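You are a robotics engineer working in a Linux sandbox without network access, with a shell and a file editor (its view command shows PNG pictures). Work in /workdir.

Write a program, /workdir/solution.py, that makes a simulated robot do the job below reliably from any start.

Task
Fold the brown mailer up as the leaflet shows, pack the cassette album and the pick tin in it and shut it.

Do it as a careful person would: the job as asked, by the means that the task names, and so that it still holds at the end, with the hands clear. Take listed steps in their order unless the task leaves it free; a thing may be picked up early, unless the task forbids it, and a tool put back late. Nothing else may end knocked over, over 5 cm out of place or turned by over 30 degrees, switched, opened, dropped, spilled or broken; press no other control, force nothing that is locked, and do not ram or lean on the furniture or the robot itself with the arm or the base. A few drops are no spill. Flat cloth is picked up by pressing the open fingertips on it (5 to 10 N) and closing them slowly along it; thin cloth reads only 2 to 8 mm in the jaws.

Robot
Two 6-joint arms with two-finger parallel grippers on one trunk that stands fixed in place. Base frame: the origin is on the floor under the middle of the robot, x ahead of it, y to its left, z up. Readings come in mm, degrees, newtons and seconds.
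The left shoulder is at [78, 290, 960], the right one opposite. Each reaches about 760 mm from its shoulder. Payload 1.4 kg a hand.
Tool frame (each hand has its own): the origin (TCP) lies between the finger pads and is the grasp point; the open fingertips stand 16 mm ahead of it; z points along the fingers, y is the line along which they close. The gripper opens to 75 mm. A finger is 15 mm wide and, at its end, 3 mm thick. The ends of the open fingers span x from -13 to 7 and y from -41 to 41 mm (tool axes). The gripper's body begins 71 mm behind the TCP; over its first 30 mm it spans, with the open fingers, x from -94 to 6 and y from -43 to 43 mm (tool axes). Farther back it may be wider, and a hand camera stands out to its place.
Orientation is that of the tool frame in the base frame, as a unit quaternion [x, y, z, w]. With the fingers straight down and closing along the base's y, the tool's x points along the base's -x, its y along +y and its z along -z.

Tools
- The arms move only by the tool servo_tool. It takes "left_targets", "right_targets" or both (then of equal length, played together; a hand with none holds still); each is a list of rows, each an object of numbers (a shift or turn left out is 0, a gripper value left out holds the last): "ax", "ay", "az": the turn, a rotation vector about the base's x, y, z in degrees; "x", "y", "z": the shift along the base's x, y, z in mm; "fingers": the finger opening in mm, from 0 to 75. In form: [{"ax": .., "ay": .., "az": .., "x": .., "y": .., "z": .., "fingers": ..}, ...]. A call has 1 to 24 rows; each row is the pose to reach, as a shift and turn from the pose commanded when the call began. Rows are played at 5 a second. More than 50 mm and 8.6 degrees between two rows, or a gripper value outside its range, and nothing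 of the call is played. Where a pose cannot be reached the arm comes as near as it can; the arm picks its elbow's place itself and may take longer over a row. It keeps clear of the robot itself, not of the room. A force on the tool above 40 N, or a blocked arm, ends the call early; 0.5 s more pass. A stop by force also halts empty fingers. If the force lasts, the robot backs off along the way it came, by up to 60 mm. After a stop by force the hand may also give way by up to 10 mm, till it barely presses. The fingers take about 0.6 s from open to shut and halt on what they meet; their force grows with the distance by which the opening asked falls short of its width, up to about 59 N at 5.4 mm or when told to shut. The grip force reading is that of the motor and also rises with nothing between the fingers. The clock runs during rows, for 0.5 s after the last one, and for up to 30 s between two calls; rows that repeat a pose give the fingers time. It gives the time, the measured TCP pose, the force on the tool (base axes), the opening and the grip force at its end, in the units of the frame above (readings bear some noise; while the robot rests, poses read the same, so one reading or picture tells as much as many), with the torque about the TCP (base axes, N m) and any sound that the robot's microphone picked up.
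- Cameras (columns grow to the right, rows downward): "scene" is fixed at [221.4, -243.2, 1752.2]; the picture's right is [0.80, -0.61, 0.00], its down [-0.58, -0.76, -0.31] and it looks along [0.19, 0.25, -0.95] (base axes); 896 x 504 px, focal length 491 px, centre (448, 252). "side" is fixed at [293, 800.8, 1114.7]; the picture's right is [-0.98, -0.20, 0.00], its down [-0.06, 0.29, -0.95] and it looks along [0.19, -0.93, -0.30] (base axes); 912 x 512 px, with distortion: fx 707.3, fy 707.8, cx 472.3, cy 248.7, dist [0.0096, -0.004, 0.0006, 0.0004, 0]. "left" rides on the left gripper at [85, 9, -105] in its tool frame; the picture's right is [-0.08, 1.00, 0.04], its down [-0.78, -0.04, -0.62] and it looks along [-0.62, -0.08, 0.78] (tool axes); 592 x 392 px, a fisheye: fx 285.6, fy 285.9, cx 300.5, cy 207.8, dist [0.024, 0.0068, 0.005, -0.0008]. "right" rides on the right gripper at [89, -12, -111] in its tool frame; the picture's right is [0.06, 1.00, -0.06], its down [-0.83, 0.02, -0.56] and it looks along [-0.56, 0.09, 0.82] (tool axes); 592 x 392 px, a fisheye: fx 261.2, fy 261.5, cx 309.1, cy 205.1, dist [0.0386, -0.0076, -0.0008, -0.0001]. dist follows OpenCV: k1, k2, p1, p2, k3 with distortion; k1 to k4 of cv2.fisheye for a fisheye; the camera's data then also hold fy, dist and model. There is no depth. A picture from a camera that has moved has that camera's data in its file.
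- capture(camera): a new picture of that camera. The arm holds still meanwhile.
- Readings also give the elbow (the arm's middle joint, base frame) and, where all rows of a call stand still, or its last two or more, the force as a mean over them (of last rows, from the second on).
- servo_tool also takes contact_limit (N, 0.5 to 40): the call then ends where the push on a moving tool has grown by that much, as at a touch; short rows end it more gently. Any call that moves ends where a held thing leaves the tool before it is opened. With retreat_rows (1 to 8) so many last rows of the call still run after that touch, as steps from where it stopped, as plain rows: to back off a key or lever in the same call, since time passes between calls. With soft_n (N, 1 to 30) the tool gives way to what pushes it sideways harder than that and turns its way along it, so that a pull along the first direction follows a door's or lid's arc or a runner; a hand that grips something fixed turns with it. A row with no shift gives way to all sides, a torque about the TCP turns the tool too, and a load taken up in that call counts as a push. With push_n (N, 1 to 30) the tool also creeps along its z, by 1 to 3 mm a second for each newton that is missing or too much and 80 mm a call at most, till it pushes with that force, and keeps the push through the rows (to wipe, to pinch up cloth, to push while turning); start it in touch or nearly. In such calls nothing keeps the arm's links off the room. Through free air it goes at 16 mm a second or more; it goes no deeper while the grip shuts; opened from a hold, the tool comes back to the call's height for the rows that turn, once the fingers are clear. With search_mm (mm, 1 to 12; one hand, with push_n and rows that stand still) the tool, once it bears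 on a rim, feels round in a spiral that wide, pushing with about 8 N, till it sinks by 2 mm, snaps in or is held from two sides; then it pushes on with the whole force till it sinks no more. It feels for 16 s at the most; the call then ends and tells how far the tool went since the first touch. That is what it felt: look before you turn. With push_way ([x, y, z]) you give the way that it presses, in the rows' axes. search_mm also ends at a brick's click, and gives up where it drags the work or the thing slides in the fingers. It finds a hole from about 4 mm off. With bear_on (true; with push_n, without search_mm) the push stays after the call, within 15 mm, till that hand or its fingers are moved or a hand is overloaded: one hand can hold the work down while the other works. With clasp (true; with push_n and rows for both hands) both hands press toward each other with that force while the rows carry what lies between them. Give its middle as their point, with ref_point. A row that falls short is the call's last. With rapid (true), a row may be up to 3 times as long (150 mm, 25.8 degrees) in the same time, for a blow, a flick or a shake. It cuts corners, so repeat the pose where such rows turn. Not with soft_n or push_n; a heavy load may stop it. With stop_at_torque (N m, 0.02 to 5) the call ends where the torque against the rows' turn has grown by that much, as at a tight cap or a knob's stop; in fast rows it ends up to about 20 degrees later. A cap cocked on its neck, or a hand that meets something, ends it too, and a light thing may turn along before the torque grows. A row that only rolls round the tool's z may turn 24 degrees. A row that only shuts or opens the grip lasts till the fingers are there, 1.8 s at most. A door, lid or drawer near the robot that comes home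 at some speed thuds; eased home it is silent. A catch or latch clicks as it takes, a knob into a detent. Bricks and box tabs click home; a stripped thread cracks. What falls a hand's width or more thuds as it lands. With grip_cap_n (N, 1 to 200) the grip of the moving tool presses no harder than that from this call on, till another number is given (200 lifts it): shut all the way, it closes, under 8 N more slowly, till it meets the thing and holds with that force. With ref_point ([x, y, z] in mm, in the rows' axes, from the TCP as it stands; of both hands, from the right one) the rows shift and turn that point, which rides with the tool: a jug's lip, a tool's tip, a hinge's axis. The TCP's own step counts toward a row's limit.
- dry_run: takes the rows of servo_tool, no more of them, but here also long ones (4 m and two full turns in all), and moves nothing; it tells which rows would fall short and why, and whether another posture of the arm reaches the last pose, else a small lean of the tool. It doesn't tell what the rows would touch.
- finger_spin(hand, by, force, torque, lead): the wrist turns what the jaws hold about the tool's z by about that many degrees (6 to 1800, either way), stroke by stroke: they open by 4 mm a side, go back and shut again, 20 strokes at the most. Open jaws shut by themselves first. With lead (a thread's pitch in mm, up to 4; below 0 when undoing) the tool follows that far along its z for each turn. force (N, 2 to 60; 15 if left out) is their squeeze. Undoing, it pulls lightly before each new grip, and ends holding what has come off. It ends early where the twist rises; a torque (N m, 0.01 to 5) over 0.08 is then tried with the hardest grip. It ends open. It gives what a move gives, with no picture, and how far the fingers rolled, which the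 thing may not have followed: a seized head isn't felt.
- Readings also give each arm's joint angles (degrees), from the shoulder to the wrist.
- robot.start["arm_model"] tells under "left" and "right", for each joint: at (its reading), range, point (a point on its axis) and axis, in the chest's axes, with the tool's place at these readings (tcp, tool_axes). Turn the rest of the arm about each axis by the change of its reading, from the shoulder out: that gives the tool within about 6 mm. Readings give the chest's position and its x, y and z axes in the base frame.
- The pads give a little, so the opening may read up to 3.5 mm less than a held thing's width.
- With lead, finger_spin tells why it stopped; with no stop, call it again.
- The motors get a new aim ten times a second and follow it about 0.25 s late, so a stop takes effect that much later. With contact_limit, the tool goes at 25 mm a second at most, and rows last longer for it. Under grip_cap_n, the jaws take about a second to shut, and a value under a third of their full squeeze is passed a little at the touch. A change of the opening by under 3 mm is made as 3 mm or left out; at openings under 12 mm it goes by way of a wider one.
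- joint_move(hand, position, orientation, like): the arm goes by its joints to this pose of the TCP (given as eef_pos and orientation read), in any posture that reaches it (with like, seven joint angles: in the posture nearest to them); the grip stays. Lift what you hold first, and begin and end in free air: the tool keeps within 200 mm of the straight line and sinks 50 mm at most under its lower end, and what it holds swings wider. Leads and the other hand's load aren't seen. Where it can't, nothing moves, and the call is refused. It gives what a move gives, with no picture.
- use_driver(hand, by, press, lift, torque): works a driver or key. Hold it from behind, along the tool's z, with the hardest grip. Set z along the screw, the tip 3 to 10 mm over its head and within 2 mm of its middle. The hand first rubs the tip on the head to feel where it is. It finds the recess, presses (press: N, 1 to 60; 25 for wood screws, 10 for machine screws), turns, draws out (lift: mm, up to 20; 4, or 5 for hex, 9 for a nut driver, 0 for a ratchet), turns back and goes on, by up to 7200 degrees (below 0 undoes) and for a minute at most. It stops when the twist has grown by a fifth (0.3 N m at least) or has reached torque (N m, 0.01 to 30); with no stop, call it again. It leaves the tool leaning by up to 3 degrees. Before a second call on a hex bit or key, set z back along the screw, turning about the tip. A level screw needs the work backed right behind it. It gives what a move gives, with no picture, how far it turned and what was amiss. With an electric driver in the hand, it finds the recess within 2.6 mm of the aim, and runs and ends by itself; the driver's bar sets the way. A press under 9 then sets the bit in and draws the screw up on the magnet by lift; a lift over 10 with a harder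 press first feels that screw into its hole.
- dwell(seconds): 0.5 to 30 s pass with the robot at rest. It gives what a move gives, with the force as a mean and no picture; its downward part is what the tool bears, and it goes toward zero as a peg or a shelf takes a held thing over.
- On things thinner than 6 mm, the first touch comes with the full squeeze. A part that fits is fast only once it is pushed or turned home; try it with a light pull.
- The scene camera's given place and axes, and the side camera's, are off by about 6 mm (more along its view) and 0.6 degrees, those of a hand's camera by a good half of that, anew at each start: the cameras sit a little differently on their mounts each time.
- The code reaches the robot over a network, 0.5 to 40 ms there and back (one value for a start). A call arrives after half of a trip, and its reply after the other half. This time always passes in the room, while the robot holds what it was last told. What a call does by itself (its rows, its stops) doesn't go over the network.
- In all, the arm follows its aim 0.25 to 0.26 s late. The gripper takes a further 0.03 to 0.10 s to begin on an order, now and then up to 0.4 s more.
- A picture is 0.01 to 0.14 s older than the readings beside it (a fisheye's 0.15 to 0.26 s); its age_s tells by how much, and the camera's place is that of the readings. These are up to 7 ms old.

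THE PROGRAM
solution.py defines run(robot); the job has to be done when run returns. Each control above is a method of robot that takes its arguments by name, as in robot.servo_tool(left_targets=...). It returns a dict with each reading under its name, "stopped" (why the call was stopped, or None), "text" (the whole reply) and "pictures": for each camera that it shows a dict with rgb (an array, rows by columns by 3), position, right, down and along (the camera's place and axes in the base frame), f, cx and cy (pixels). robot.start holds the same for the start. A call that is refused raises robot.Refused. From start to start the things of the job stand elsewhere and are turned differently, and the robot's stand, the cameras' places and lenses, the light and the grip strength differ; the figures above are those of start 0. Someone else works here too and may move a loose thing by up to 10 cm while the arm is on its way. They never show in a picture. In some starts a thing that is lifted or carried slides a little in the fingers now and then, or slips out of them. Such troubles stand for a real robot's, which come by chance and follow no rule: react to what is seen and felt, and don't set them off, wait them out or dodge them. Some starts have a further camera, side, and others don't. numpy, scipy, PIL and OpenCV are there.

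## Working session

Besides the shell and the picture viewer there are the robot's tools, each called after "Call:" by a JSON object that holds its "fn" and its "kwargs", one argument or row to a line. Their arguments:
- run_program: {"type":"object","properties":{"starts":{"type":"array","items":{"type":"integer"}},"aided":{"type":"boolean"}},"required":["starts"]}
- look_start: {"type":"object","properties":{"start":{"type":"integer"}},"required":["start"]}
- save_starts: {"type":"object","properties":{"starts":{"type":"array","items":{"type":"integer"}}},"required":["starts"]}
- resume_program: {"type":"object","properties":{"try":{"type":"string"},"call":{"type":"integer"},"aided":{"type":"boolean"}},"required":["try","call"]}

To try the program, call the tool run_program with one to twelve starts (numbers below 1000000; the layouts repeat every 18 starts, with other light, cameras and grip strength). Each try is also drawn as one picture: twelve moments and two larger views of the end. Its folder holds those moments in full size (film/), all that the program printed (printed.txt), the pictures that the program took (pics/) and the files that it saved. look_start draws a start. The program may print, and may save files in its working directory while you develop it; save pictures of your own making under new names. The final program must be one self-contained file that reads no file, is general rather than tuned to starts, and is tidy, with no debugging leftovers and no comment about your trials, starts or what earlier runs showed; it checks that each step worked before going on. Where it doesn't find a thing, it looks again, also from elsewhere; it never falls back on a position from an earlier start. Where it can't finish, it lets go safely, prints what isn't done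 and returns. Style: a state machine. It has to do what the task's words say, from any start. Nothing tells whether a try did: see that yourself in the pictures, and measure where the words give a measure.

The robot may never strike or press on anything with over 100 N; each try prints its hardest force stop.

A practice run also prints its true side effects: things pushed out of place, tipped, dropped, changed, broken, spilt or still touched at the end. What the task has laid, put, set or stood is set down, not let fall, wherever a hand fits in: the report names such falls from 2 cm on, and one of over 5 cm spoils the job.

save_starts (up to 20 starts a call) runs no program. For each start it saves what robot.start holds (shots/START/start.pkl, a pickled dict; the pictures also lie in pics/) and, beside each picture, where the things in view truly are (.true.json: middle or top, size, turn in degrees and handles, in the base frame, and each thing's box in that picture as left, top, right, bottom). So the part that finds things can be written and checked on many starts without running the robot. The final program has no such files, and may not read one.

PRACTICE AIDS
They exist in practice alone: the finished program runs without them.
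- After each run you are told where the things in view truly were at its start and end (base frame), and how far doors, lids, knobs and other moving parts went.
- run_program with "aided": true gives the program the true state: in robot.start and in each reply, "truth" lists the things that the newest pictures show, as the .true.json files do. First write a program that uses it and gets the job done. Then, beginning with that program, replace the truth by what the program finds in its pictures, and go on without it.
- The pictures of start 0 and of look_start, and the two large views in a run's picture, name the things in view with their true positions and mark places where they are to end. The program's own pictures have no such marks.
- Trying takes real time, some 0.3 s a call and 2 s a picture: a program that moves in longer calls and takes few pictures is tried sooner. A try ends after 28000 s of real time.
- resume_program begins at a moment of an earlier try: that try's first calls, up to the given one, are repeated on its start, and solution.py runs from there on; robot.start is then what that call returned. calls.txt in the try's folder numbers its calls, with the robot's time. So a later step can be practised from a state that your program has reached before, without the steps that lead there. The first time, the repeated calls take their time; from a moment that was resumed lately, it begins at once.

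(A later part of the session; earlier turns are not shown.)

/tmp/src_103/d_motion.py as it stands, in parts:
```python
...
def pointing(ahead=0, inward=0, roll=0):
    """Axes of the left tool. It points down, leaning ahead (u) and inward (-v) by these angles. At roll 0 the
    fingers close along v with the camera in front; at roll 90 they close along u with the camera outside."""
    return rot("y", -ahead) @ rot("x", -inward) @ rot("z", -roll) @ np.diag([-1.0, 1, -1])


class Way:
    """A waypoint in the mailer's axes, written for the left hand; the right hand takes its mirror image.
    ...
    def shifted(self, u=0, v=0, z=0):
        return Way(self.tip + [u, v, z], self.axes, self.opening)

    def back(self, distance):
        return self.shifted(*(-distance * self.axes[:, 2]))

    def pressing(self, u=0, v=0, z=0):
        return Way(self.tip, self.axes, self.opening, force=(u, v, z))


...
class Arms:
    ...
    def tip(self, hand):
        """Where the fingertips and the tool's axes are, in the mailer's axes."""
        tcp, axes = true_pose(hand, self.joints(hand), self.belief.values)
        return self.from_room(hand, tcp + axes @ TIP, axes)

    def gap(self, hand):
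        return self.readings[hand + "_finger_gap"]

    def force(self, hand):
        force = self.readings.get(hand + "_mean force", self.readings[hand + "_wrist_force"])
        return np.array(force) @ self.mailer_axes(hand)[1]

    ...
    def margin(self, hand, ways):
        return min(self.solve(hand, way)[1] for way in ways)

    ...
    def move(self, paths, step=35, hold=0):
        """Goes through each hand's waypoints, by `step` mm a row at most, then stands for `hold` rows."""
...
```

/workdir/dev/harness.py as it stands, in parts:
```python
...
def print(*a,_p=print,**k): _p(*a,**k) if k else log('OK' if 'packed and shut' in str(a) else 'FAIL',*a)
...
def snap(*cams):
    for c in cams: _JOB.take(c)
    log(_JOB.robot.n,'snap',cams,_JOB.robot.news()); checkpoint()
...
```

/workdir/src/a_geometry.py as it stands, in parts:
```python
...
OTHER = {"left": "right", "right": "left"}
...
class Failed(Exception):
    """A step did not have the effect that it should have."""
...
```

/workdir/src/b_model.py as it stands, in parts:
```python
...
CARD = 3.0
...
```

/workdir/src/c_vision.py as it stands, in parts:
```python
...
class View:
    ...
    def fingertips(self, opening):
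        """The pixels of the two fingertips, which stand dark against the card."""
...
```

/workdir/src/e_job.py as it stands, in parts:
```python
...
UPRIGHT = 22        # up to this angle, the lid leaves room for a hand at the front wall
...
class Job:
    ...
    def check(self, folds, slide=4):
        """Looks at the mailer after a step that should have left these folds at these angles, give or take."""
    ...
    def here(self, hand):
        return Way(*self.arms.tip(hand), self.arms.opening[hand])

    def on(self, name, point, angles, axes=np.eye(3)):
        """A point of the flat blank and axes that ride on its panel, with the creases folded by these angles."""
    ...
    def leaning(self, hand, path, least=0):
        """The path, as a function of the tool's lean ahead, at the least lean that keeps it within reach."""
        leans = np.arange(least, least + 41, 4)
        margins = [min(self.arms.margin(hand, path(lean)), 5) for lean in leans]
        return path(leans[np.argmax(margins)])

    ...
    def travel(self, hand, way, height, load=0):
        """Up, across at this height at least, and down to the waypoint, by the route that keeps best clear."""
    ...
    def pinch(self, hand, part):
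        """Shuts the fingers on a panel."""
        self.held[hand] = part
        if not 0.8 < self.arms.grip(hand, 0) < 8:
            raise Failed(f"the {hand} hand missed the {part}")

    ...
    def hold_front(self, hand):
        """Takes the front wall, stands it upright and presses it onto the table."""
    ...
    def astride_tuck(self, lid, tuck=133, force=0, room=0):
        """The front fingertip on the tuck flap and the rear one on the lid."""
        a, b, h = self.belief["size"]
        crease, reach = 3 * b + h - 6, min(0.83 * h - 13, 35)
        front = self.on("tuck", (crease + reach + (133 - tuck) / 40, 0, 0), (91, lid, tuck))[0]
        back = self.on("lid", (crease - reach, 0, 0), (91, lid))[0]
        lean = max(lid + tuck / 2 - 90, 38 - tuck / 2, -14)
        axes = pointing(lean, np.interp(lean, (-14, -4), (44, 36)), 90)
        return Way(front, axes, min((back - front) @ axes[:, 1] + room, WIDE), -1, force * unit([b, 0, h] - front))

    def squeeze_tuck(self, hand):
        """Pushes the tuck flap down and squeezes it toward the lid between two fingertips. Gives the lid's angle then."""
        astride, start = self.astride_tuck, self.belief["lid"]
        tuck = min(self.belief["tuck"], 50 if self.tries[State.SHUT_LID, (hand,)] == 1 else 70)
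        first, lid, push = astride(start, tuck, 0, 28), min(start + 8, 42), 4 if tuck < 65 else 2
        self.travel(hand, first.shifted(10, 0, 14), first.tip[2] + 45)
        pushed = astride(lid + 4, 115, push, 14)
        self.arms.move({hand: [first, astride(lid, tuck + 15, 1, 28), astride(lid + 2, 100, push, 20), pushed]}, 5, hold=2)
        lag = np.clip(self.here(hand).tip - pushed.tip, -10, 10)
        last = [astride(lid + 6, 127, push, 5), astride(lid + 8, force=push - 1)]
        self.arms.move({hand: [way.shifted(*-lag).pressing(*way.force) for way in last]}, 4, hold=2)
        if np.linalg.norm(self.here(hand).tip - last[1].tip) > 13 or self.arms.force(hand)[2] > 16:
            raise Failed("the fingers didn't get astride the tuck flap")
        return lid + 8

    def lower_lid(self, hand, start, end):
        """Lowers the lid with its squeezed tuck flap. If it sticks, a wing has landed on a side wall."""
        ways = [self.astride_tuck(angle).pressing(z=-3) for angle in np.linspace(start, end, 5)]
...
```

```bash
cd /workdir && cat dev/build.sh dev/lg.sh dev/ed.py; ls dev; cat dev/harness.py 2>/dev/null | head -120; cat dev/clr.py; diff <(sed -n '/def bend_tuck/,$p' /tmp/src_103/e_job.py) /dev/null | cut -c3- | head -90
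```

```text
#!/bin/bash
# usage: build.sh 'python statements on j' [run call]   |   build.sh final
cd /workdir
cat src/[a-z]_*.py > solution.py
[ "$1" = final ] && exit
python3 - "$@" >> solution.py <<'P'
import sys,glob,base64,zlib
print(open('dev/harness.py').read())
print('def experiment(j):\n    '+sys.argv[1].replace('\n','\n    '))
if len(sys.argv)>2:
    d=glob.glob(f'runs/{sys.argv[2]}*')[0]; n=int(sys.argv[3])
    print('RESUME=',(n,base64.b64encode(zlib.compress(open(f'{d}/cp{n:03d}.pkl','rb').read()))))
else: print('RESUME=None')
P
python3 -m py_compile solution.py
#!/bin/bash
# lg.sh run from to [width]
awk -v a=$2 -v b=$3 '{n=($1~/^[0-9]+$/)?$1:(($2~/^[0-9]+$/)?$2:n)} n>=a&&n<=b' /workdir/runs/$1/log.txt | sed -E "s,(ca|pt)=[^ ]* ?,,g" | cut -c1-${4:-150}
import re
def sub(name,new,f='/workdir/src/e_job.py'):
    """replace (or delete, or append) a method"""
    f=f if f[0]=='/' else '/workdir/src/'+f; s=open(f).read()
    m=re.search(r'    def '+name+r'\(.*?(?=\n    def |\n    # ---|\n\n[A-Za-z#]|\Z)',s,re.S)
    if not m: s=s.rstrip('\n')+'\n\n'+new.strip('\n')+'\n'
    elif new: s=s[:m.start()]+new.strip('\n')+'\n'+s[m.end():]
    else: s=s[:m.start()]+s[m.end()+1:]
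    open(f,'w').write(s)
def rep(a,b,f='/workdir/src/e_job.py'):
    f=f if f[0]=='/' else '/workdir/src/'+f; s=open(f).read(); assert s.count(a)==1,(s.count(a),a); open(f,'w').write(s.replace(a,b))
armarm.pkl
bads.py
build.sh
clr.py
ds.py
e1.py
e2.py
e3.py
ed.py
feas.py
fitk.py
fitkin.py
harness.py
last.sh
lg.sh
lgt.sh
lib0.py
mk.sh
mont.py
mv.py
rall.py
rc.py
rect.py
replay.py
rt.py
scan2.py
scanev.py
smoke.py
sum.py
t1.py
t10.py
t11.py
t12.py
t2.py
t3.py
t4.py
t5.py
t6.py
t7.py
t8.py
t9.py
th.py
ths.py
trk.py
vis0.py
vw.py


# ---- dev harness
import pickle, json, base64, zlib, copy
np.set_printoptions(precision=1,suppress=True,linewidth=200)
_LOG=open('log.txt','w')
def log(*a): print(*a,file=_LOG,flush=True)
_AB={'front wall':'F','back wall':'B','lid':'L','tuck flap':'T'}
def _ab(n):
    n=n.replace('brown mailer ',''); return _AB.get(n) or ''.join(w[0] for w in n.split())
def _v(a): return '('+' '.join(f'{x:.1f}' for x in a)+')'
def _i(a): return "("+" ".join(str(round(x)) for x in a)+")"
class Spy:
    def __init__(s,robot,n): s.r=robot; s.n=n; s.start=robot.start; s.Refused=robot.Refused; s.seen={}; s.T={}; s.note(robot.start); s.pics=[]
    def note(s,r):
        for t in r.get('truth',[]): s.T[_ab(t['name'])]={**t,'n':s.n}
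    def news(s):
        o=[]
        for k,t in s.T.items():
            x=(f"{t['now']:.0f}" if abs(t['now'])>0.5 else "0") if 'now' in t else (f"{[int(c) for c in t['centre']]}{t['yaw']:.0f}/{t['tilt']}".replace(' ','') if 'tilt' in t else '0')
            if s.seen.get(k,'0')!=x: o.append(f'{k}={x}')
            s.seen[k]=x
        return ' '.join(o)
    def __getattr__(s,name):
        def f(**k):
            s.n+=1; r=getattr(s.r,name)(**k); s.note(r)
            ex={a:b for a,b in r.items() if not a.startswith(('left','right','chest')) and a not in('text','t','truth','pictures','stops so far') and b}
            if ex: log('   !!',s.n,str(ex.get('stopped') or ex)[:90])
            if 'short' in r.get('text','') or 'near' in r.get('text',''): log('   ??',s.n,[l for l in r['text'].split('\n') if 'short' in l or 'near' in l][:1])
            return r
        return f
QUIET=[]
_move=Arms.move
def _m(s,paths,*a,**k):
    import sys
    try: _move(s,paths,*a,**k)
    finally:
        o=f"{s.robot.n} {sys._getframe(1).f_code.co_name} "
        for h in paths:
            p=s.tip(h)[0]; m=s.margin(h,paths[h]); o+=f"{h[0]}{_i(p)} g{s.readings[h+'_finger_gap']:.0f} e{_i(p-paths[h][-1].tip)} F{_i(s.force(h))} "+(f'M{m:.0f} ' if m<3 else '')
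        if not QUIET: log(o,s.robot.news())
        checkpoint()
Arms.move=_m
_take=Job.take
def _t(s,camera):
    v=_take(s,camera); r=s.robot
    pickle.dump(dict(camera=camera,picture=v.lens,joints=v.joints,values=s.belief.values,cov=s.belief.cov,truth=r.T,arms={h:(s.arms.joints(h),s.arms.readings[h+'_finger_gap']) for h in HANDS}),open(f'view{r.n:03d}.pkl','wb')); return v
Job.take=_t
_TR={'front':'F','back':'B','lid':'L','tuck':'T',**{f'{h} {n}':h[0]+k for h in HANDS for n,k in(('front ear','fe'),('back ear','be'),('wing','lw'),('outer','ow'),('rim','wt'),('inner','iw'))}}
_check=Job.check
def _c(s,folds,slide=4):
    B=s.belief; r=s.robot; pre=(dict(B.values),B.cov.copy(),folds,slide,set(s.locked),dict(s.held)); n0=r.n; t0=time.process_time()
    fit=_check(s,folds,slide); T=r.T; pickle.dump(pre,open(f'pre{r.n:03d}.pkl','wb')); tag='SEE'; o=' '.join(f'{_TR[n]}:{B[n]:.0f}' for n in folds if abs(B[n])>3 or len(folds)<6)
    if T:
        m=T['bm']; p=np.array([*m['centre'][:2],m['yaw']+90])
        if not hasattr(s,'gauge'): s.gauge=(B['place']-p)*[1,1,0]
        e=B['place']-p-s.gauge; bad=[f"{_TR[n]}:{B[n]:.0f}/{T[_TR[n]]['now']:.0f}" for n in FOLDS if _TR[n] in T and T[_TR[n]].get('n',0)>n0 and abs(B[n]-T[_TR[n]]['now'])>(10 if 'ear' in n else 7)]
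        if bad or (np.abs(e)>[9,7,2.5]).any(): tag='VIS'
        o=f"e{_i(e)} {' '.join(bad)} | {o}"
    else: o=f"{_i(B['place'])} {o}"
    log(r.n,tag,f'{fit:.0f}',o,'|',r.news(),f'{time.process_time()-t0:.0f}s'); checkpoint(); return fit
Job.check=_c
_ft=Belief.find_thing
def _f(s,name,views,blocks):
    b,fit=_ft(s,name,views,blocks); r=_JOB.robot; t=r.T.get({'cassette':'ca','tin':'pt'}[name])
    log(r.n,'THING',name,_i(b),f'fit {fit[0]:.2f} {fit[1]:.2f}',f"e{_i([*(b[:2]-t['centre'][:2]),(b[3]-t['yaw']+90)%180-90])} tilt {t['tilt']}" if t else ''); return b,fit
Belief.find_thing=_f
_ns=Job.next_state; STOP=[]
import time
def _n(s):
    r=_ns(s); log(s.robot.n,'STATE',r[0].name,*r[1],f"t={s.arms.readings['t']:.0f}"); checkpoint()
    if r[0].name in STOP: raise SystemExit
    return r
Job.next_state=_n
def print(*a,_p=print,**k): _p(*a,**k) if k else log('OK' if 'packed and shut' in str(a) else 'FAIL',*a)
def checkpoint():
    j=_JOB; st=({k:v if k!='tries' else {(a.name,b):c for (a,b),c in v.items()} for k,v in j.__dict__.items() if k not in('robot','arms','belief')},{k:v for k,v in j.arms.__dict__.items() if k not in('robot','belief','readings')},(j.belief.values,j.belief.cov),j.robot.T)
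    pickle.dump(st,open(f'cp{j.robot.n:03d}.pkl','wb'))
def snap(*cams):
    for c in cams: _JOB.take(c)
    log(_JOB.robot.n,'snap',cams,_JOB.robot.news()); checkpoint()
def need(k,lo,hi=999):
    x=_JOB.robot.T[k]['now']
    if not lo<=x<=hi: raise Failed(f'{k}={x}')
def run(robot):
    global _JOB
    j=_JOB=Job(Spy(robot,RESUME[0] if RESUME else 0))
    if RESUME:
        a,b,c,T=pickle.loads(zlib.decompress(base64.b64decode(RESUME[1]))); j.__dict__.update(a); j.tries=Counter({(State[x],y):z for (x,y),z in j.tries.items()}); j.arms.__dict__.update(b); j.belief.values,j.belief.cov=c; j.robot.T={**T,**j.robot.T}
    try: experiment(j)
    except SystemExit: pass
    except Exception:
        import traceback; log(' | '.join(l.strip()[:150] for l in traceback.format_exc().split('\n')[-9:] if not l.startswith('    '))); snap('side' if 'side' in robot.start['pictures'] else 'scene')
    j.robot.seen={}; log('END',j.robot.news())
"""offline clearance tool: from dev.clr import *"""
import glob,json,pickle,copy,sys
exec(''.join(open(f).read() for f in sorted(glob.glob('/workdir/src/[a-z]_*.py'))))
np.set_printoptions(precision=1,suppress=True,linewidth=200)
class Fake:
    class Refused(Exception): pass
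    start=pickle.load(open('/workdir/shots/0/start.pkl','rb'))
def job(place=(375,0,0),size=(96,59,57.5),table=740):
    j=Job(Fake()); B=j.belief; B.set('place',place,0); B.set('size',size,0); B.set('table',table,0)
    for h in HANDS: B.values[h+' joints'][:]=0
    return j
def truth(n):
    T={}
    for f in glob.glob(f'/workdir/shots/{n}/pics/*.true.json'):
        for t in json.load(open(f))['things']: T[t['name'].replace('brown mailer ','')]=t
    return T
_C={}
def cloud(op):
    op=round(op)
    if op in _C: return _C[op]
    P=[];S=[]
    for s in (0,4,8,13,19,26,34,43,52,61,70,78):
        w=np.interp(s,[0,10,50,65,78],[4,13,45,62,94]); t=np.interp(s,[0,50,80],[3,18,18])
        for x in np.linspace(-w,6.5,2+int(w/10)):
            for y in(-op/2-t,-op/2,op/2,op/2+t): P.append((x,y,15.5-s)); S.append(s)
    for x in np.linspace(-94,10,10):
        for y in np.linspace(-45,45,9):
            for z in(-70,-85,-101):
                if z==-70 or abs(y)>44 or x in(-94,10): P.append((x,y,z)); S.append(100)
    for z in np.arange(-200,-100,14):
        for t in range(0,360,30): P.append((-44+31*cos(t),31*sin(t),z)); S.append(150)
    for x in(75,102):
        for y in(-22,0,22):
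            for z in(-95,-125): P.append((x,y,z)); S.append(200)
    for x in range(-10,101,12): P.append((x,0,-135)); S.append(200)
    _C[op]=np.array(P,float),np.array(S); return _C[op]
def pts(way):
    P,S=cloud(way.opening); return way.tip+(P-TIP)@way.axes.T,S
AB={'F':'front','B':'back','L':'lid','T':'tuck',**{''.join(w[0] for w in n.split()):n for n in FOLDS if ' ' in n}}
def state(j,**k):
    v={n:0.0 for n in FOLDS}; v.update({AB[a]:b for a,b in k.items()}); v.update(place=np.zeros(3),table=0,size=j.belief['size']); return place_panels(v)
def dist(P,st):
    out={'table':P[:,2]}
    for n,p in st[0].items():
        A,o=st[1][n]; q=(P-o)@A; sides=unit(np.roll(p.outline,-1,0)-p.outline); d=q[:,None,:2]-p.outline
        c=d[...,0]*sides[:,1]-d[...,1]*sides[:,0]; m=p.outline.mean(0)-p.outline[0]
        c=c*-np.sign(m[0]*sides[0,1]-m[1]*sides[0,0]); e=c.max(1); z=np.abs(q[:,2]-1.5)-1.5
        out[n]=np.hypot(np.maximum(e,0),np.maximum(z,0))
    return out
def clear(way,st,skip=10):
    """(clearance, panel, part); near the tip less room is asked for. Left-hand frame."""
    P,S=pts(way); k=S>skip; D=dist(P[k],st); best=(99,'',0)
    for n,d in D.items():
        d=d*np.maximum(1,45/S[k]); i=d.argmin()
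        if d[i]<best[0]: best=(round(d[i]),n,int(S[k][i]))
    return best
def apart(wl,wr):
    from scipy.spatial import cKDTree
    return round(cKDTree(pts(wl)[0]).query(pts(wr)[0]*[1,-1,1])[0].min())
def low(way,v0=195):
    P=pts(way)[0]; P=P[P[:,1]>v0]; return round(P[:,2].min()) if len(P) else 999
def xrange_(j,ways,hand='left',y=0,yaw=0,m=2):
    p=j.belief.values['place'].copy(); ok=[]
    for x in range(280,501,10):
        j.belief.values['place'][:]=(x,y,yaw)
        if j.arms.margin(hand,ways)>=m: ok.append(x)
    j.belief.values['place'][:]=p; return (ok[0],ok[-1]) if ok else None
def record(j,f):
    """ways that f() would play: {hand:[ways]}"""
    R={h:[] for h in HANDS}
    def move(paths,*a,**k):
        for h,p in paths.items(): R[h]+=p
    j.arms.move=move; j.arms.settle=lambda h:None; j.arms.grip=lambda h,o:2.0; j.check=lambda *a,**k:None
    j.travel=lambda h,w,z:R[h].append(w); j.here=lambda h:R[h][-1]
    f(); return R
def ball(way,hand='left'): return (way.tip+way.axes@(np.array([-64,0,-39])-TIP))*[1,SIDE[hand],1]
def gapq(ql,qr,ol=3,orr=3):
    from scipy.spatial.distance import cdist
    C=[]
    for s,q,o in((1,ql,ol),(-1,qr,orr)):
        t,A,J,_=forward(s,q); P,S=cloud(o); P=t+P[S!=150]@A.T; w=t+A@[-44,0,-120]
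        X=np.array([w,(w+J[4])/2,J[4],(J[4]+J[3])/2,J[3],J[3]*.8+J[2]*.2,J[3]*.6+J[2]*.4])
        C.append((np.vstack([P,X]),np.r_[np.zeros(len(P)),[48,48,50,52,55,50,45]]))
    return round((cdist(C[0][0],C[1][0])-C[0][1][:,None]-C[1][1]).min())
def cmdq(j,hand,way):
    q=j.arms.solve(hand,way)[0]; return q+np.degrees(levers(SIDE[hand],q,mirror(hand)@way.contact)@j.arms.mailer_axes(hand)[1]@way.force/STIFFNESS)
def gap(j,wl,wr): return gapq(cmdq(j,'left',wl),cmdq(j,'right',wr),wl.opening,wr.opening)
AB.update(rlw='right wing',llw='left wing',low='left outer',row='right outer',lwt='left rim',rwt='right rim',liw='left inner',riw='right inner')
def wrist(j,w,st):
    'clearance of the fat wrist to the mailer (left hand)'
    o,M=j.arms.mailer_axes('left'); J=(forward(1,j.arms.solve('left',w)[0])[2][3:5]-o)@M; X=np.vstack([J,J.mean(0),w.tip+w.axes@[-46,0,-135]])
    return round(min(d.min() for d in dist(X,st).values())-50)
gapq0=gapq
def armballs(s,q):
    t,A,J,sp=forward(s,q); w=t+A@[-44,0,-110]
    X=np.array([w,(w+J[4])/2,J[4],J[4]+40*sp[4],J[4]+78*sp[4],(J[4]+J[3])/2+35*sp[4],J[3],J[3]*.8+J[2]*.2,J[3]*.6+J[2]*.4])
    return X,np.array([32,32,34,36,38,36,42,40,40])
def gapq(ql,qr,ol=3,orr=3):
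    from scipy.spatial.distance import cdist
    C=[]
    for s,q,o in((1,ql,ol),(-1,qr,orr)):
        t,A,J,_=forward(s,q); P,S=cloud(o); P=t+P[S!=150]@A.T; X,r=armballs(s,q)
        C.append((np.vstack([P,X]),np.r_[np.zeros(len(P)),r]))
    return round((cdist(C[0][0],C[1][0])-C[0][1][:,None]-C[1][1]).min())
def wrist(j,w,st):
    o,M=j.arms.mailer_axes('left'); X,r=armballs(1,j.arms.solve('left',w)[0])
    return round(min((d-r).min() for d in dist((X-o)@M,st).values()))
def resumed(run,n):
    j=Job(Fake()); a,b,c,T=pickle.load(open(glob.glob(f'/workdir/runs/{run}*')[0]+f'/cp{n:03d}.pkl','rb')); j.__dict__.update(a); j.arms.__dict__.update(b); j.belief.values,j.belief.cov=c; j.T=T; return j
59d0
    def bend_tuck(self, hand):
        """Takes the tuck flap from above and breaks its crease."""
        self.hold_front(OTHER[hand])
        a, b, h = self.belief["size"]

        def grip(lid, tuck, opening=0):
            point = self.on("tuck", (3 * b + 1.83 * h - 32, a - 48, CARD / 2), (90, lid, tuck))[0]
            return Way(point, pointing(max(lid + tuck, 10), 36, 90), opening)

        first = grip(self.belief["lid"], self.belief["tuck"], 50)
        self.travel(hand, first.back(40), 200)
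        self.arms.move({hand: [first, grip(7, 3, 24)]}, 10, hold=2)
        self.pinch(hand, "tuck flap")
        last = self.leaning(hand, lambda give: [grip(-15 - give / 4, 99)])
        self.arms.move({hand: [grip(4, 30), grip(-3, 55), grip(-9, 75), *last]}, 8, hold=5)
        self.arms.move({hand: [grip(-8, 75), grip(0, 55), grip(0, 52, 40), grip(0, 52, 40).back(50)]}, 12, hold=5)
        self.held[hand] = None
        self.check({"tuck": (48, 6), "lid": (-1, 4)})

    def on_lid(self, lid, lean, opening, force=4):
        """The rear fingertip on the lid, near the tuck flap."""
        a, b, h = self.belief["size"]
        return Way(self.on("lid", (3 * b + h - 41, 0, 0), (91, lid))[0], pointing(lean, 36, 90), opening, 1, (0, 0, -force))

    def shut_lid(self, hand):
        """Squeezes the tuck flap toward the lid between two fingertips, and lowers both till the flap is in the tray."""
        self.release(OTHER[hand])
        self.check({})
        a, b, h = self.belief["size"]
        crease, start, tuck = 3 * b + h - 6, self.belief["lid"], min(self.belief["tuck"], 75)

        def astride(lid, tuck, reach=35, force=0, room=0):
            front = self.on("tuck", (crease + reach, 0, 0), (91, lid, tuck))[0]
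            back = self.on("lid", (crease - 35, 0, 0), (91, lid))[0]
            axes = pointing(max(lid + tuck / 2 - 90, 38 - tuck / 2, -8), 36, 90)
            return Way(front, axes, min((back - front) @ axes[:, 1] + room, WIDE), -1, force * unit([b, 0, h] - front))

        first, lid = astride(start, tuck, 42, 0, 28), min(start + 8, 42)
        self.travel(hand, first.shifted(10, 0, 14), 150)
        self.arms.move({hand: [first, astride(lid, tuck + 15, 41, 1, 28), astride(lid + 2, 100, 38, 4, 20),
                               astride(lid + 4, 120, 36, 4, 4), astride(lid + 6, 135, 35, 3)]}, 5, hold=2)
        if np.linalg.norm(self.here(hand).tip - astride(lid + 6, 135).tip) > 22 or self.arms.force(hand)[2] > 16:
            raise Failed("the fingers didn't get astride the tuck flap")
        self.arms.move({hand: [astride(angle, 135).pressing(z=-3) for angle in np.linspace(lid + 6, 73, 7)]}, 6, hold=2)
        self.arms.move({hand: [self.on_lid(75, 24, 36), self.on_lid(76, 4, 50), self.on_lid(80, 0, 66)]}, 4, hold=2)
        self.press_home(hand)

    def press_lid(self, hand):
        self.travel(hand, self.on_lid(self.belief["lid"] - 12, 0, 66, 0), 130)
        self.press_home(hand)

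    def press_home(self, hand):
        self.arms.move({hand: [self.on_lid(84, 2, 66), self.on_lid(91, 5, 66), self.on_lid(91, 5, 66, 8)]}, 4, hold=10)
        self.arms.move({hand: [self.on_lid(91, 5, 66, 0), self.on_lid(91, 5, 66).shifted(z=8)]}, 2)
        self.unpin(hand, 60)
        self.step_aside(hand)
        self.robot.dwell(seconds=3)
        self.covered = not self.shows_in_tray("tin")
        self.check({"lid": (90, 4), "tuck": (89, 3)} if self.covered else {"lid": (35, 15), "tuck": (65, 15)}, 6)
```

```bash
cd /workdir && python3 - <<'P'
from dev.ed import *
sub('bend_tuck','''
    def bend_tuck(self, hand):
        """Takes the tuck flap from above and breaks its crease, tilting the lid back to keep the hand within reach."""
        if self.belief["lid"] < UPRIGHT:
            self.hold_front(OTHER[hand])
        a, b, h = self.belief["size"]

        def grip(lid, tuck, opening=0):
            point = self.on("tuck", (3 * b + 1.83 * h - 32, a - 56, CARD / 2), (90, lid, tuck))[0]
            return Way(point, pointing(max(lid + tuck, 10), 36, 90), opening)

        start, tuck = self.belief["lid"], self.belief["tuck"]
        self.travel(hand, grip(start, tuck, 50).back(40), 200)
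        self.arms.move({hand: [grip(start, tuck, 50), grip(max(start, 7), max(tuck, 3), 24)]}, 10, hold=2)
        self.pinch(hand, "tuck flap")
        upright = [grip(lid, 30 - lid / 2) for lid in np.arange(4, max(start, 5), 15)[::-1]]
        last = self.leaning(hand, lambda give: [grip(-36 - give / 4, 121).pressing(u=2)])
        self.arms.move({hand: [*upright, grip(-3, 55), grip(-9, 75), grip(-21, 99), *last]}, 8, hold=5)
        snap("scene", "right")
        self.arms.move({hand: [grip(-19, 99), grip(-3, 79), grip(6, 70)]}, 12)
        snap("scene", "right")
        self.arms.move({hand: [grip(0, 70), grip(0, 70, 40), grip(0, 70, 40).back(50)]}, 12, hold=5)
        self.held[hand] = None
        self.creased.add("tuck")
        self.check({"tuck": (66, 4), "lid": (start / 4 - 2, 4)})
''')
P
dev/lg.sh 106_start41 355 420 170; grep -n "STATE" runs/105_start41/log.txt | tail -8; grep -n "STATE" runs/103_start46/log.txt | tail -12
```

```text
368 STATE SHUT_LID left t=760
369 let_go r(-66 49 28) g2 e(0 -1 2) F(2 -1 -1)  bm=[413,1,747]-93/0 rbe=90 riw=99 rwt=80 row=90 rlw=83 B=89 rfe=90 L=-1 T=49 F=89 liw=99 lwt=80 lfe=90 low=90 lbe=90 llw=
371 let_go r(-66 83 71) g33 e(-1 0 0) F(1 -1 -1)  bm=[413,0,747]-93/0
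372 travel r(2 202 111) g60 e(2 2 1) F(-2 0 0)  
375 SEE 72 e(2 0 0)  |  |  1s
376 travel r(-93 16 17) g2 e(-2 1 -3) F(0 0 1)  
377 shut_lid r(-72 12 25) g2 e(3 -3 5) F(-1 1 0)  
378 travel l(67 1 222) g39 e(-2 1 -1) F(0 0 0)  
379 squeeze_tuck l(33 -3 162) g52 e(-4 -3 9) F(-2 0 8)  L=20 T=89
380 squeeze_tuck l(16 -4 146) g29 e(-14 -7 9) F(-1 1 10)  bm=[431,-1,747]-94/0 riw=88 rwt=92 rlw=84 B=91 L=34 T=100
381 lower_lid l(-10 3 121) g29 e(-6 3 -6) F(1 -1 2)  bm=[449,0,747]-94/0 rwt=91 rlw=88 L=55 T=65 llw=88
382 shut_lid r(-85 153 65) g2 e(2 -2 5) F(0 -1 -1)  
383 travel r(2 198 114) g60 e(2 -2 4) F(-2 0 0)  
384 lower_lid l(-39 6 58) g29 e(-6 6 -13) F(0 0 2)  bm=[450,0,747]-94/0 rlw=89 L=83 T=54 llw=89
385 shut_lid l(-53 4 68) g67 e(5 4 -3) F(0 1 2)  bm=[453,-3,747]-94/0 L=84 T=53
386 press_home l(-54 0 54) g66 e(4 0 3) F(-4 5 20)  bm=[456,-7,747]-93/0 L=88 T=20 F=91
387 press_home l(-53 -1 60) g67 e(6 -1 0) F(1 0 -1)  L=87 T=36
388 unpin l(-47 -2 120) g66 e(6 0 0) F(0 0 -2)  rlw=88 L=57 T=37 llw=88
389 travel l(3 202 109) g60 e(3 2 -1) F(-2 0 0)  bm=[460,7,747]-100/0 T=41
393 VIS 58 e(1 0 -1) rlw:76/88 rwt:80/91 riw:99/88 | L:55 T:36 | L=55 20s
398 VIS 54 e(2 0 0) rlw:75/88 rwt:80/91 riw:99/88 | L:56 T:35 |  3s
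398 STATE SHUT_LID left t=813
401 VIS 49 e(2 0 0) rlw:75/88 rwt:80/91 riw:99/88 |  |  1s
402 travel l(-35 -2 146) g74 e(-3 -2 -4) F(0 0 1)  
403 squeeze_tuck l(-1 1 122) g53 e(12 1 6) F(2 0 0)  L=59 T=42
404 squeeze_tuck l(-22 1 108) g29 e(8 2 6) F(2 0 0)  bm=[459,7,747]-100/0 L=67
405 lower_lid l(-33 0 74) g29 e(0 0 3) F(-3 1 6)  bm=[461,6,747]-100/0 rlw=89 L=87 T=40 llw=89
406 shut_lid l(-52 3 73) g66 e(5 3 1) F(-1 0 1)  bm=[460,6,747]-100/0 rlw=88 L=78 llw=88
407 press_home l(-60 3 56) g66 e(-2 3 5) F(-2 3 14)  bm=[458,7,747]-100/0 rlw=89 L=87 T=35 llw=89
408 press_home l(-55 0 65) g66 e(4 0 5) F(0 0 0)  L=83 T=37
409 unpin l(-49 -1 130) g66 e(6 -1 6) F(0 0 -1)  bm=[459,7,747]-99/0 rlw=88 L=56 T=43 llw=88
410 travel l(0 203 112) g60 e(0 3 2) F(0 0 0)  
414 VIS 14 e(2 0 -1) L:96/56 T:89/43 rlw:74/88 rwt:80/91 riw:99/88 | L:96 T:89 |  14s
419 VIS 53 e(1 0 -1) rlw:73/88 rwt:80/91 riw:99/88 | L:56 T:37 |  3s
419 STATE SHUT_LID left t=870
73:415 STATE RECOVER t=864
81:426 STATE SHUT_LID left t=881
97:448 STATE RECOVER t=922
105:459 STATE FOLD_WING right t=939
116:474 STATE SHUT_LID left t=969
126:482 STATE RECOVER t=992
134:493 STATE BEND_TUCK left t=1010
146:512 STATE SHUT_LID left t=1049
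165:217 STATE HOOK_SIDE left t=487
184:245 STATE RAISE_SIDE left t=534
191:254 STATE LOCK_SIDE left t=559
203:269 STATE PICK_UP cassette t=592
212:279 STATE PACK cassette left t=617
218:286 STATE PICK_UP tin t=630
224:292 STATE PACK tin right t=646
230:300 STATE FOLD_WING right t=658
241:315 STATE FOLD_WING left t=688
254:333 STATE BEND_TUCK left t=748
260:341 STATE SHUT_LID left t=765
275:361 STATE DONE t=817
```

```bash
cd /workdir && python3 - <<'P'
from dev.ed import *
rep('min(0.83 * h - 13, 35)','min(0.83 * h - 12, 36)')
sub('squeeze_tuck','''
    def squeeze_tuck(self, hand):
        """Pushes the tuck flap down and squeezes it toward the lid between two fingertips. Gives the lid's angle then."""
        astride, start, tuck = self.astride_tuck, self.belief["lid"], min(self.belief["tuck"], 75)
        first, lid, push = astride(start, tuck, 0, 28), min(start + 6, 42), 3 if tuck < 72 else 2
        self.travel(hand, first.shifted(4, 0, 16), first.tip[2] + 45)
        pushed = astride(lid + 2, 115, push, 14)
        self.arms.move({hand: [first, astride(lid, tuck + 15, 1, 28), astride(lid + 1, 100, push, 20), pushed]}, 5, hold=2)
        snap("scene")
        lag = np.clip(self.here(hand).tip - pushed.tip, -10, 10)
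        last = [astride(lid + 4, 127, push, 5), astride(lid + 6, force=push - 1)]
        self.arms.move({hand: [way.shifted(*-lag).pressing(*way.force) for way in last]}, 4, hold=2)
        snap("scene")
        if np.linalg.norm(self.here(hand).tip - last[1].tip) > 13 or self.arms.force(hand)[2] > 16:
            raise Failed("the fingers didn't get astride the tuck flap")
        return lid + 6
''')
P
dev/build.sh 'j.creased={"left wing","right wing"}; STOP.append("RECOVER"); j.run()' 105_start41 360
```

```text
(no output)
```

Call:
{"fn": "resume_program", "kwargs": {
  "try": "105_start41",
  "call": 360,
  "aided": true
}}

```text
start 41: the program ran to its end; ended at 829 s after 45 calls; force stops 0; side effects: none; picture: runs/107_start41/film.png
truly, at the start (base frame, mm): brown mailer middle [297.0, -27.0, 747.0], turned -103.0 degrees; cassette album middle [426.0, 261.0, 780.0], turned -85.0 degrees; brown mailer inside top [301.0, -28.0, 749.0], turned -103.0 degrees; pick tin middle [357.0, -467.0, 754.0], turned -48.0 degrees; brown mailer right back ear middle [358.0, -166.0, 747.0], turned to 0.0 degrees (shut 90.0, open 0.0); brown mailer right inner wall middle [256.0, -207.0, 747.0], turned to 0.0 degrees (shut 90.0, open 0.0); brown mailer right wall top middle [263.0, -178.0, 747.0], turned to 0.0 degrees (shut 90.0, open 0.0); brown mailer right outer wall middle [269.0, -148.0, 747.0], turned to 0.0 degrees (shut 90.0, open 0.0); brown mailer right lid wing middle [452.0, -170.0, 747.0], turned to 0.0 degrees (shut 90.0, open 0.0); brown mailer back wall middle [386.0, -47.0, 747.0], turned to -0.0 degrees (shut 90.0, open 0.0); brown mailer right front ear middle [182.0, -126.0, 747.0], turned to -0.0 degrees (shut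 90.0, open 0.0); brown mailer lid middle [474.0, -66.0, 747.0], turned to -0.0 degrees (shut 90.0, open 0.0); brown mailer tuck flap middle [558.0, -85.0, 747.0], turned to -0.0 degrees (shut 90.0, open 0.0); brown mailer front wall middle [207.0, -7.0, 747.0], turned to 0.0 degrees (shut 90.0, open 0.0); brown mailer left inner wall middle [337.0, 154.0, 747.0], turned to 0.0 degrees (shut 90.0, open 0.0); brown mailer left wall top middle [330.0, 125.0, 747.0], turned to 0.0 degrees (shut 90.0, open 0.0)
truly, at the end (base frame, mm): brown mailer middle [401.0, 4.0, 747.0], turned -91.0 degrees; cassette album middle [420.0, 6.0, 758.0], turned -91.0 degrees; pick tin middle [412.0, 4.0, 775.0], turned -1.0 degrees; brown mailer left wall top middle [402.0, 99.0, 802.0], turned to 80.2 degrees (shut 90.0, open 0.0); brown mailer right wall top middle [399.0, -90.0, 801.0], turned to 88.8 degrees (shut 90.0, open 0.0); brown mailer left outer wall middle [402.0, 102.0, 774.0], turned to 89.6 degrees (shut 90.0, open 0.0); brown mailer right outer wall middle [399.0, -94.0, 774.0], turned to 89.5 degrees (shut 90.0, open 0.0); brown mailer left inner wall middle [402.0, 95.0, 776.0], turned to 98.9 degrees (shut 90.0, open 0.0); brown mailer left lid wing middle [402.0, 91.0, 780.0], turned to 88.8 degrees (shut 90.0, open 0.0); brown mailer right inner wall middle [399.0, -86.0, 775.0], turned to 90.4 degrees (shut 90.0, open 0.0); brown mailer right lid wing middle [399.0, -83.0, 780.0], turned to 88.8 degrees (shut 90.0, open 0.0); brown mailer left back ear middle [438.0, 98.0, 772.0], turned to 89.6 degrees (shut 90.0, open 0.0); snare drum second tension screw middle [632.0, 470.0, 709.0], turned to -0.0 degrees (shut 0.0, open 360.0); snare drum first tension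 screw middle [554.0, 653.0, 709.0], turned to -0.0 degrees (shut 0.0, open 360.0)
truly, parts that move: brown mailer right back ear turns from 90 (shut) to 0 (open) degrees: 0 at the start, 0 to 0 on the way, 0 at the end; brown mailer right inner wall turns from 90 (shut) to 0 (open) degrees: 0 at the start, 0 to 99.2 on the way, 90.4 at the end; brown mailer right wall top turns from 90 (shut) to 0 (open) degrees: 0 at the start, 0 to 88.8 on the way, 88.8 at the end; brown mailer right outer wall turns from 90 (shut) to 0 (open) degrees: 0 at the start, 0 to 89.6 on the way, 89.5 at the end; brown mailer right lid wing turns from 90 (shut) to 0 (open) degrees: 0 at the start, 0 to 158.2 on the way, 88.8 at the end; brown mailer back wall turns from 90 (shut) to 0 (open) degrees: -0 at the start, -0 to 91.4 on the way, 91.2 at the end; brown mailer right front ear turns from 90 (shut) to 0 (open) degrees: -0 at the start, -0 to 89.6 on the way, 89.5 at the end; brown mailer lid turns from 90 (shut) to 0 (open) degrees: -0 at the start, -26.8 to 90.8 on the way, 90.2 at the end
```

```bash
cd /workdir && dev/lg.sh $(ls runs | tail -1) 355 440 170
```

```text
360 STATE BEND_TUCK left t=742
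361 travel l(51 62 234) g51 e(2 -3 3) F(-2 1 -1)  bm=[413,1,747]-93/0 rbe=90 riw=99 rwt=80 row=90 rlw=83 B=91 rfe=90 L=1 F=89 liw=99 lwt=80 lfe=90 low=90 lbe=90 llw=86 l=
362 bend_tuck l(43 42 196) g24 e(-3 1 -3) F(3 0 1)  bm=[413,1,748]-93/0 L=4
365 bend_tuck l(118 45 163) g2 e(-1 4 5) F(-3 2 3)  bm=[413,1,747]-93/0 B=85 L=-27 T=117
367 snap ('scene', 'right') 
368 bend_tuck l(31 44 186) g2 e(-1 3 1) F(1 -3 1)  bm=[413,1,748]-93/0 B=91 L=5 T=70
370 snap ('scene', 'right') 
371 bend_tuck l(6 73 200) g40 e(-2 3 -1) F(1 -1 -1)  bm=[413,1,747]-93/0 L=-2 T=63
374 SEE 63 e(2 1 0)  | T:65 L:-1 |  3s
374 STATE SHUT_LID left t=760
375 let_go r(-67 50 29) g2 e(-2 -1 2) F(2 -1 0)  bm=[411,1,748]-93/0 
377 let_go r(-68 82 74) g33 e(-1 0 1) F(1 -1 -1)  bm=[411,1,747]-93/0 
378 travel r(2 202 112) g60 e(2 2 2) F(-2 0 0)  
381 SEE 72 e(3 0 0)  |  |  1s
382 travel r(-96 14 15) g2 e(-5 -1 -5) F(0 0 0)  
383 shut_lid r(-71 14 24) g2 e(4 -1 4) F(-2 1 1)  
384 travel l(61 3 216) g54 e(-3 3 0) F(1 0 0)  
385 squeeze_tuck l(43 0 151) g53 e(1 0 -4) F(-1 1 3)  bm=[412,1,747]-93/0 L=4 T=120
386 snap ('scene',) 
   !! 387 stopped in row 5 (left hand): the held thing left the tool; the commanded pose is now the 
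387 squeeze_tuck l(37 -2 148) g29 e(6 -2 -4) F(1 0 1)  bm=[411,1,747]-93/0 L=7 T=139 F=90
388 snap ('scene',) 
389 lower_lid l(-1 0 127) g29 e(3 0 2) F(2 1 5)  bm=[408,4,747]-92/0 L=30 T=141
390 shut_lid r(-84 156 60) g2 e(3 1 0) F(1 0 0)  
391 travel r(1 201 109) g60 e(1 1 -1) F(-2 0 0)  rlw=84
392 lower_lid l(-37 1 65) g29 e(-5 1 -6) F(0 0 3)  bm=[406,5,747]-92/0 riw=90 rwt=89 rlw=88 L=76 llw=88
393 shut_lid l(-52 0 71) g66 e(5 0 -1) F(0 0 2)  bm=[405,3,747]-91/0 L=79 T=98
394 press_home l(-60 2 51) g66 e(-2 2 0) F(-2 4 14)  bm=[400,5,747]-91/0 rlw=89 L=91 T=89 F=89 llw=89
395 press_home l(-57 -1 60) g66 e(1 -1 1) F(0 0 -1)  bm=[401,4,747]-91/0 L=90
396 unpin l(-53 -2 123) g66 e(4 -2 3) F(-1 -1 -1)  
397 travel l(1 201 111) g60 e(1 1 1) F(-2 0 0)  
401 VIS 58 e(0 0 0) rlw:81/89 rwt:80/89 riw:99/90 | L:89 T:90 |  3s
403 STATE DONE t=816
404 travel l(-131 415 186) g73 e(-2 -1 0) F(0 0 -1)  
405 travel r(-112 425 188) g73 e(0 1 2) F(-1 0 -1)  
OK The mailer is folded, packed and shut.
END bm=[401,4,747]-91/0 rbe=90 riw=90 rwt=89 row=90 rlw=89 B=91 rfe=90 L=90 T=89 F=89 liw=99 lwt=80 lfe=90 low=90 lbe=90 llw=89 l=[744,-56,878]-91/0
```

```bash
cd /workdir && dev/lg.sh 105_start41 482 540 150; python3 - <<'P'
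from dev.clr import *
for place,size in (((400,-15,0),(96,57,57)),((413,0,0),(98,62,54))):
  j=job(place,size,742); a,b,h=size
  for lid,tuck in ((30,40),(30,65),(45,40),(45,65),(56,40),(56,65),(65,40)):
    o=[]
    for inward in (36,50,65):
      for lean in (60,75,lid+tuck):
        p=j.on("tuck",(3*b+1.83*h-32,a-56,1.5),(90,lid,tuck))[0]
        w=Way(p,pointing(lean,inward,90),50)
        o.append(round(j.arms.margin('left',[w,w.back(40)])))
    print(lid,tuck,p,o)
P
```

```text
   !! 482 stopped in row 19 (left hand): the held thing left the tool; the commanded pose is now the
482 squeeze_tuck l(24 -14 161) g32 e(-2 -14 17) F(0 1 1)  bm=[448,5,747]-88/0 L=26 T=-4
FAIL While trying to shut the lid: the fingers didn't get astride the tuck flap
482 STATE RECOVER t=992
483 let_go l(25 -17 167) g32 e(1 -3 6) F(-1 1 -1)  bm=[438,4,747]-88/0 L=19 T=5
485 let_go l(24 15 200) g44 e(-6 3 1) F(0 0 -1)  bm=[436,5,747]-88/0 L=13 T=14
486 let_go r(-72 14 20) g4 e(1 0 0) F(-1 0 1)  
488 let_go r(-84 45 51) g16 e(0 1 -1) F(1 -1 -1)  B=91
489 travel l(-9 201 107) g61 e(-9 1 -3) F(0 0 1)  bm=[436,6,747]-87/0 
490 travel r(-1 201 109) g60 e(-1 1 -1) F(-2 0 0)  L=12
493 SEE 64 e(0 0 0)  | F:88 B:91 L:14 T:8 lfe:90 lbe:90 llw:85 low:90 lwt:80 liw:99 rfe:90 rbe:90 rlw:89 row:90 rwt:80 riw:99 |  9s
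493 STATE BEND_TUCK left t=1010
494 travel r(-67 43 68) g36 e(0 -2 0) F(0 0 1)  
495 hold_front r(-67 48 26) g36 e(-1 3 -1) F(0 0 1)  
497 drag r(-67 47 27) g2 e(-1 2 0) F(2 -1 -1)  bm=[413,-5,747]-90/0 
500 SEE 45 e(1 0 0)  | F:89 |  1s
501 hold_front r(-67 50 24) g2 e(-1 6 -3) F(1 -2 7)  bm=[412,-6,747]-90/0 
504 SEE 44 e(2 0 0)  | F:90 |  1s
505 travel l(13 72 225) g49 e(0 -1 1) F(2 -1 0)  T=18
506 bend_tuck l(27 49 193) g24 e(1 0 -1) F(0 1 0)  
508 bend_tuck l(79 49 179) g2 e(2 0 1) F(-1 3 2)  B=88 L=-13 T=99
509 bend_tuck l(20 79 219) g40 e(2 0 2) F(1 -1 0)  bm=[414,-7,747]-91/0 B=89 L=-2 T=41
512 SEE 44 e(-1 -1 0)  | T:44 L:-3 |  3s
512 STATE SHUT_LID left t=1049
513 travel l(3 202 112) g59 e(3 2 2) F(-2 0 0)  
514 travel l(-143 426 184) g73 e(-3 -2 -2) F(-1 -1 -1)  bm=[413,-7,747]-91/0
515 let_go r(-64 49 26) g2 e(1 -1 1) F(1 -2 3)  bm=[413,-7,748]-90/0 
517 let_go r(-65 87 68) g32 e(0 3 0) F(1 0 -1)  bm=[413,-7,747]-90/0
518 travel r(2 203 111) g60 e(2 3 1) F(0 0 0)  
519 travel r(-127 410 185) g75 e(-1 -1 -2) F(-1 0 0)  
FAIL Could not shut the lid. Not done: shut the mailer.
END bm=[413,-7,747]-90/0 rbe=90 riw=99 rwt=80 row=90 rlw=87 B=89 rfe=90 L=-2 T=41 F=89 liw=93 lwt=86 lfe=90 low=90 lbe=90 llw=85 l=[744,-56,878]-91/0
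30 40 [-17.5  40.  159.2] [18, 10, 12, 12, 0, 7, 12, -6, 4]
30 65 [-18.7  40.  150. ] [17, 7, -44, 11, -5, -49, 11, -10, -43]
45 40 [-41.3  40.  136.4] [13, -1, -30, 6, -17, -42, 6, -23, -41]
45 65 [-40.1  40.  127.3] [12, -5, -68, 6, -21, -70, 6, -26, -65]
56 40 [-54.6  40.  116.2] [10, -11, -58, 3, -31, -65, -3, -36, -62]
56 65 [-51.6  40.  107.5] [10, -15, -74, 3, -33, -75, -7, -38, -71]
65 40 [-62.4  40.   98. ] [5, -19, -68, 2, -40, -73, -15, -45, -70]
30 40 [-15.2  42.  164. ] [18, 9, 11, 13, 3, 7, 14, -1, 9]
30 65 [-16.2  42.  155.9] [17, 8, -45, 12, -1, -47, 14, -5, -40]
45 40 [-40.9  42.  140.3] [12, -1, -32, 6, -15, -42, 8, -18, -38]
45 65 [-39.8  42.  132.2] [11, -5, -69, 6, -19, -70, 8, -22, -64]
56 40 [-55.4  42.  119.1] [8, -14, -61, 3, -31, -67, 1, -33, -61]
56 65 [-52.8  42.  111.4] [8, -17, -75, 3, -34, -76, -2, -34, -72]
65 40 [-64.   42.   99.9] [6, -23, -71, 1, -42, -75, -11, -43, -70]
```

```bash
cd /workdir && python3 - <<'P'
from dev.ed import *
rep('''        snap("scene", "right")
        self.arms.move({hand: [grip(-19, 99), grip(-3, 79), grip(6, 70)]}, 12)
        snap("scene", "right")
        self.arms.move({hand: [grip(0, 70), grip(0, 70, 40), grip(0, 70, 40).back(50)]}, 12, hold=5)
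''','''        free = grip(0, 70, 40)
        self.arms.move({hand: [grip(-19, 99), grip(-3, 79), grip(6, 70), grip(0, 70), free, free.back(50)]}, 12, hold=5)
''')
rep('''5, hold=2)
        snap("scene")
        lag''','''5, hold=2)
        lag''')
rep('''4, hold=2)
        snap("scene")
        if np.linalg.norm(self.here(hand).tip - last[1].tip) > 13 or self.arms.force(hand)[2] > 16:''','''4, hold=2)
        if np.linalg.norm(self.here(hand).tip - last[1].tip) > 13 or self.arms.gap(hand) > last[1].opening + 7:''')
P
grep -n snap src/*.py; sed -n '/def hold_front/,/def front_grip/p;/def drag/,/def behind/p' src/e_job.py; dev/build.sh 'j.run()'
```

```text
    def drag(self, hand, way, folds):
        """Draws the mailer to the work place. It trails the hand, so what is missing is looked at and made up."""
        extra = np.zeros(3)
        for _ in range(3):
            self.belief.set("place", self.work_place + extra, 0)
            self.arms.move({hand: [way]}, 8, hold=4)
            self.belief.set("place", self.work_place, 0)
            self.check(folds, 12)
            if self.in_place(0.4):
                return
            extra = np.clip(extra + self.work_place - self.belief["place"], [-25, -25, -10], [25, 25, 10])

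    def in_place(self, slack=1):
        return (np.abs(self.belief["place"] - self.work_place) < slack * np.array([15, 25, 7])).all()

    def behind(self, wall, clear=5):
    def hold_front(self, hand):
        """Takes the front wall, stands it upright and presses it onto the table."""
        if self.held[hand] == "front wall":
            return
        self.release(OTHER[hand])
        a, wall = self.belief["size"][0], self.belief["front"]

        def grip(wall, depth=28, opening=0):
            return self.front_grip(wall, a - 52, 38, 0, None, depth, opening)

        self.travel(hand, grip(wall, -12, 36), 85)
        self.arms.move({hand: [grip(wall, opening=36)]}, 12, hold=2)
        self.pinch(hand, "front wall")
        if not self.in_place(0.7):
            self.drag(hand, grip(89), {"front": (87, 3)})
        self.arms.move({hand: [grip(89), grip(89).pressing(z=-12)]}, 5, hold=3)
        self.check({"front": (88, 2)}, 6)

    def front_grip(self, wall, v, inward, tilt=0, lean=None, depth=24, opening=0):
```

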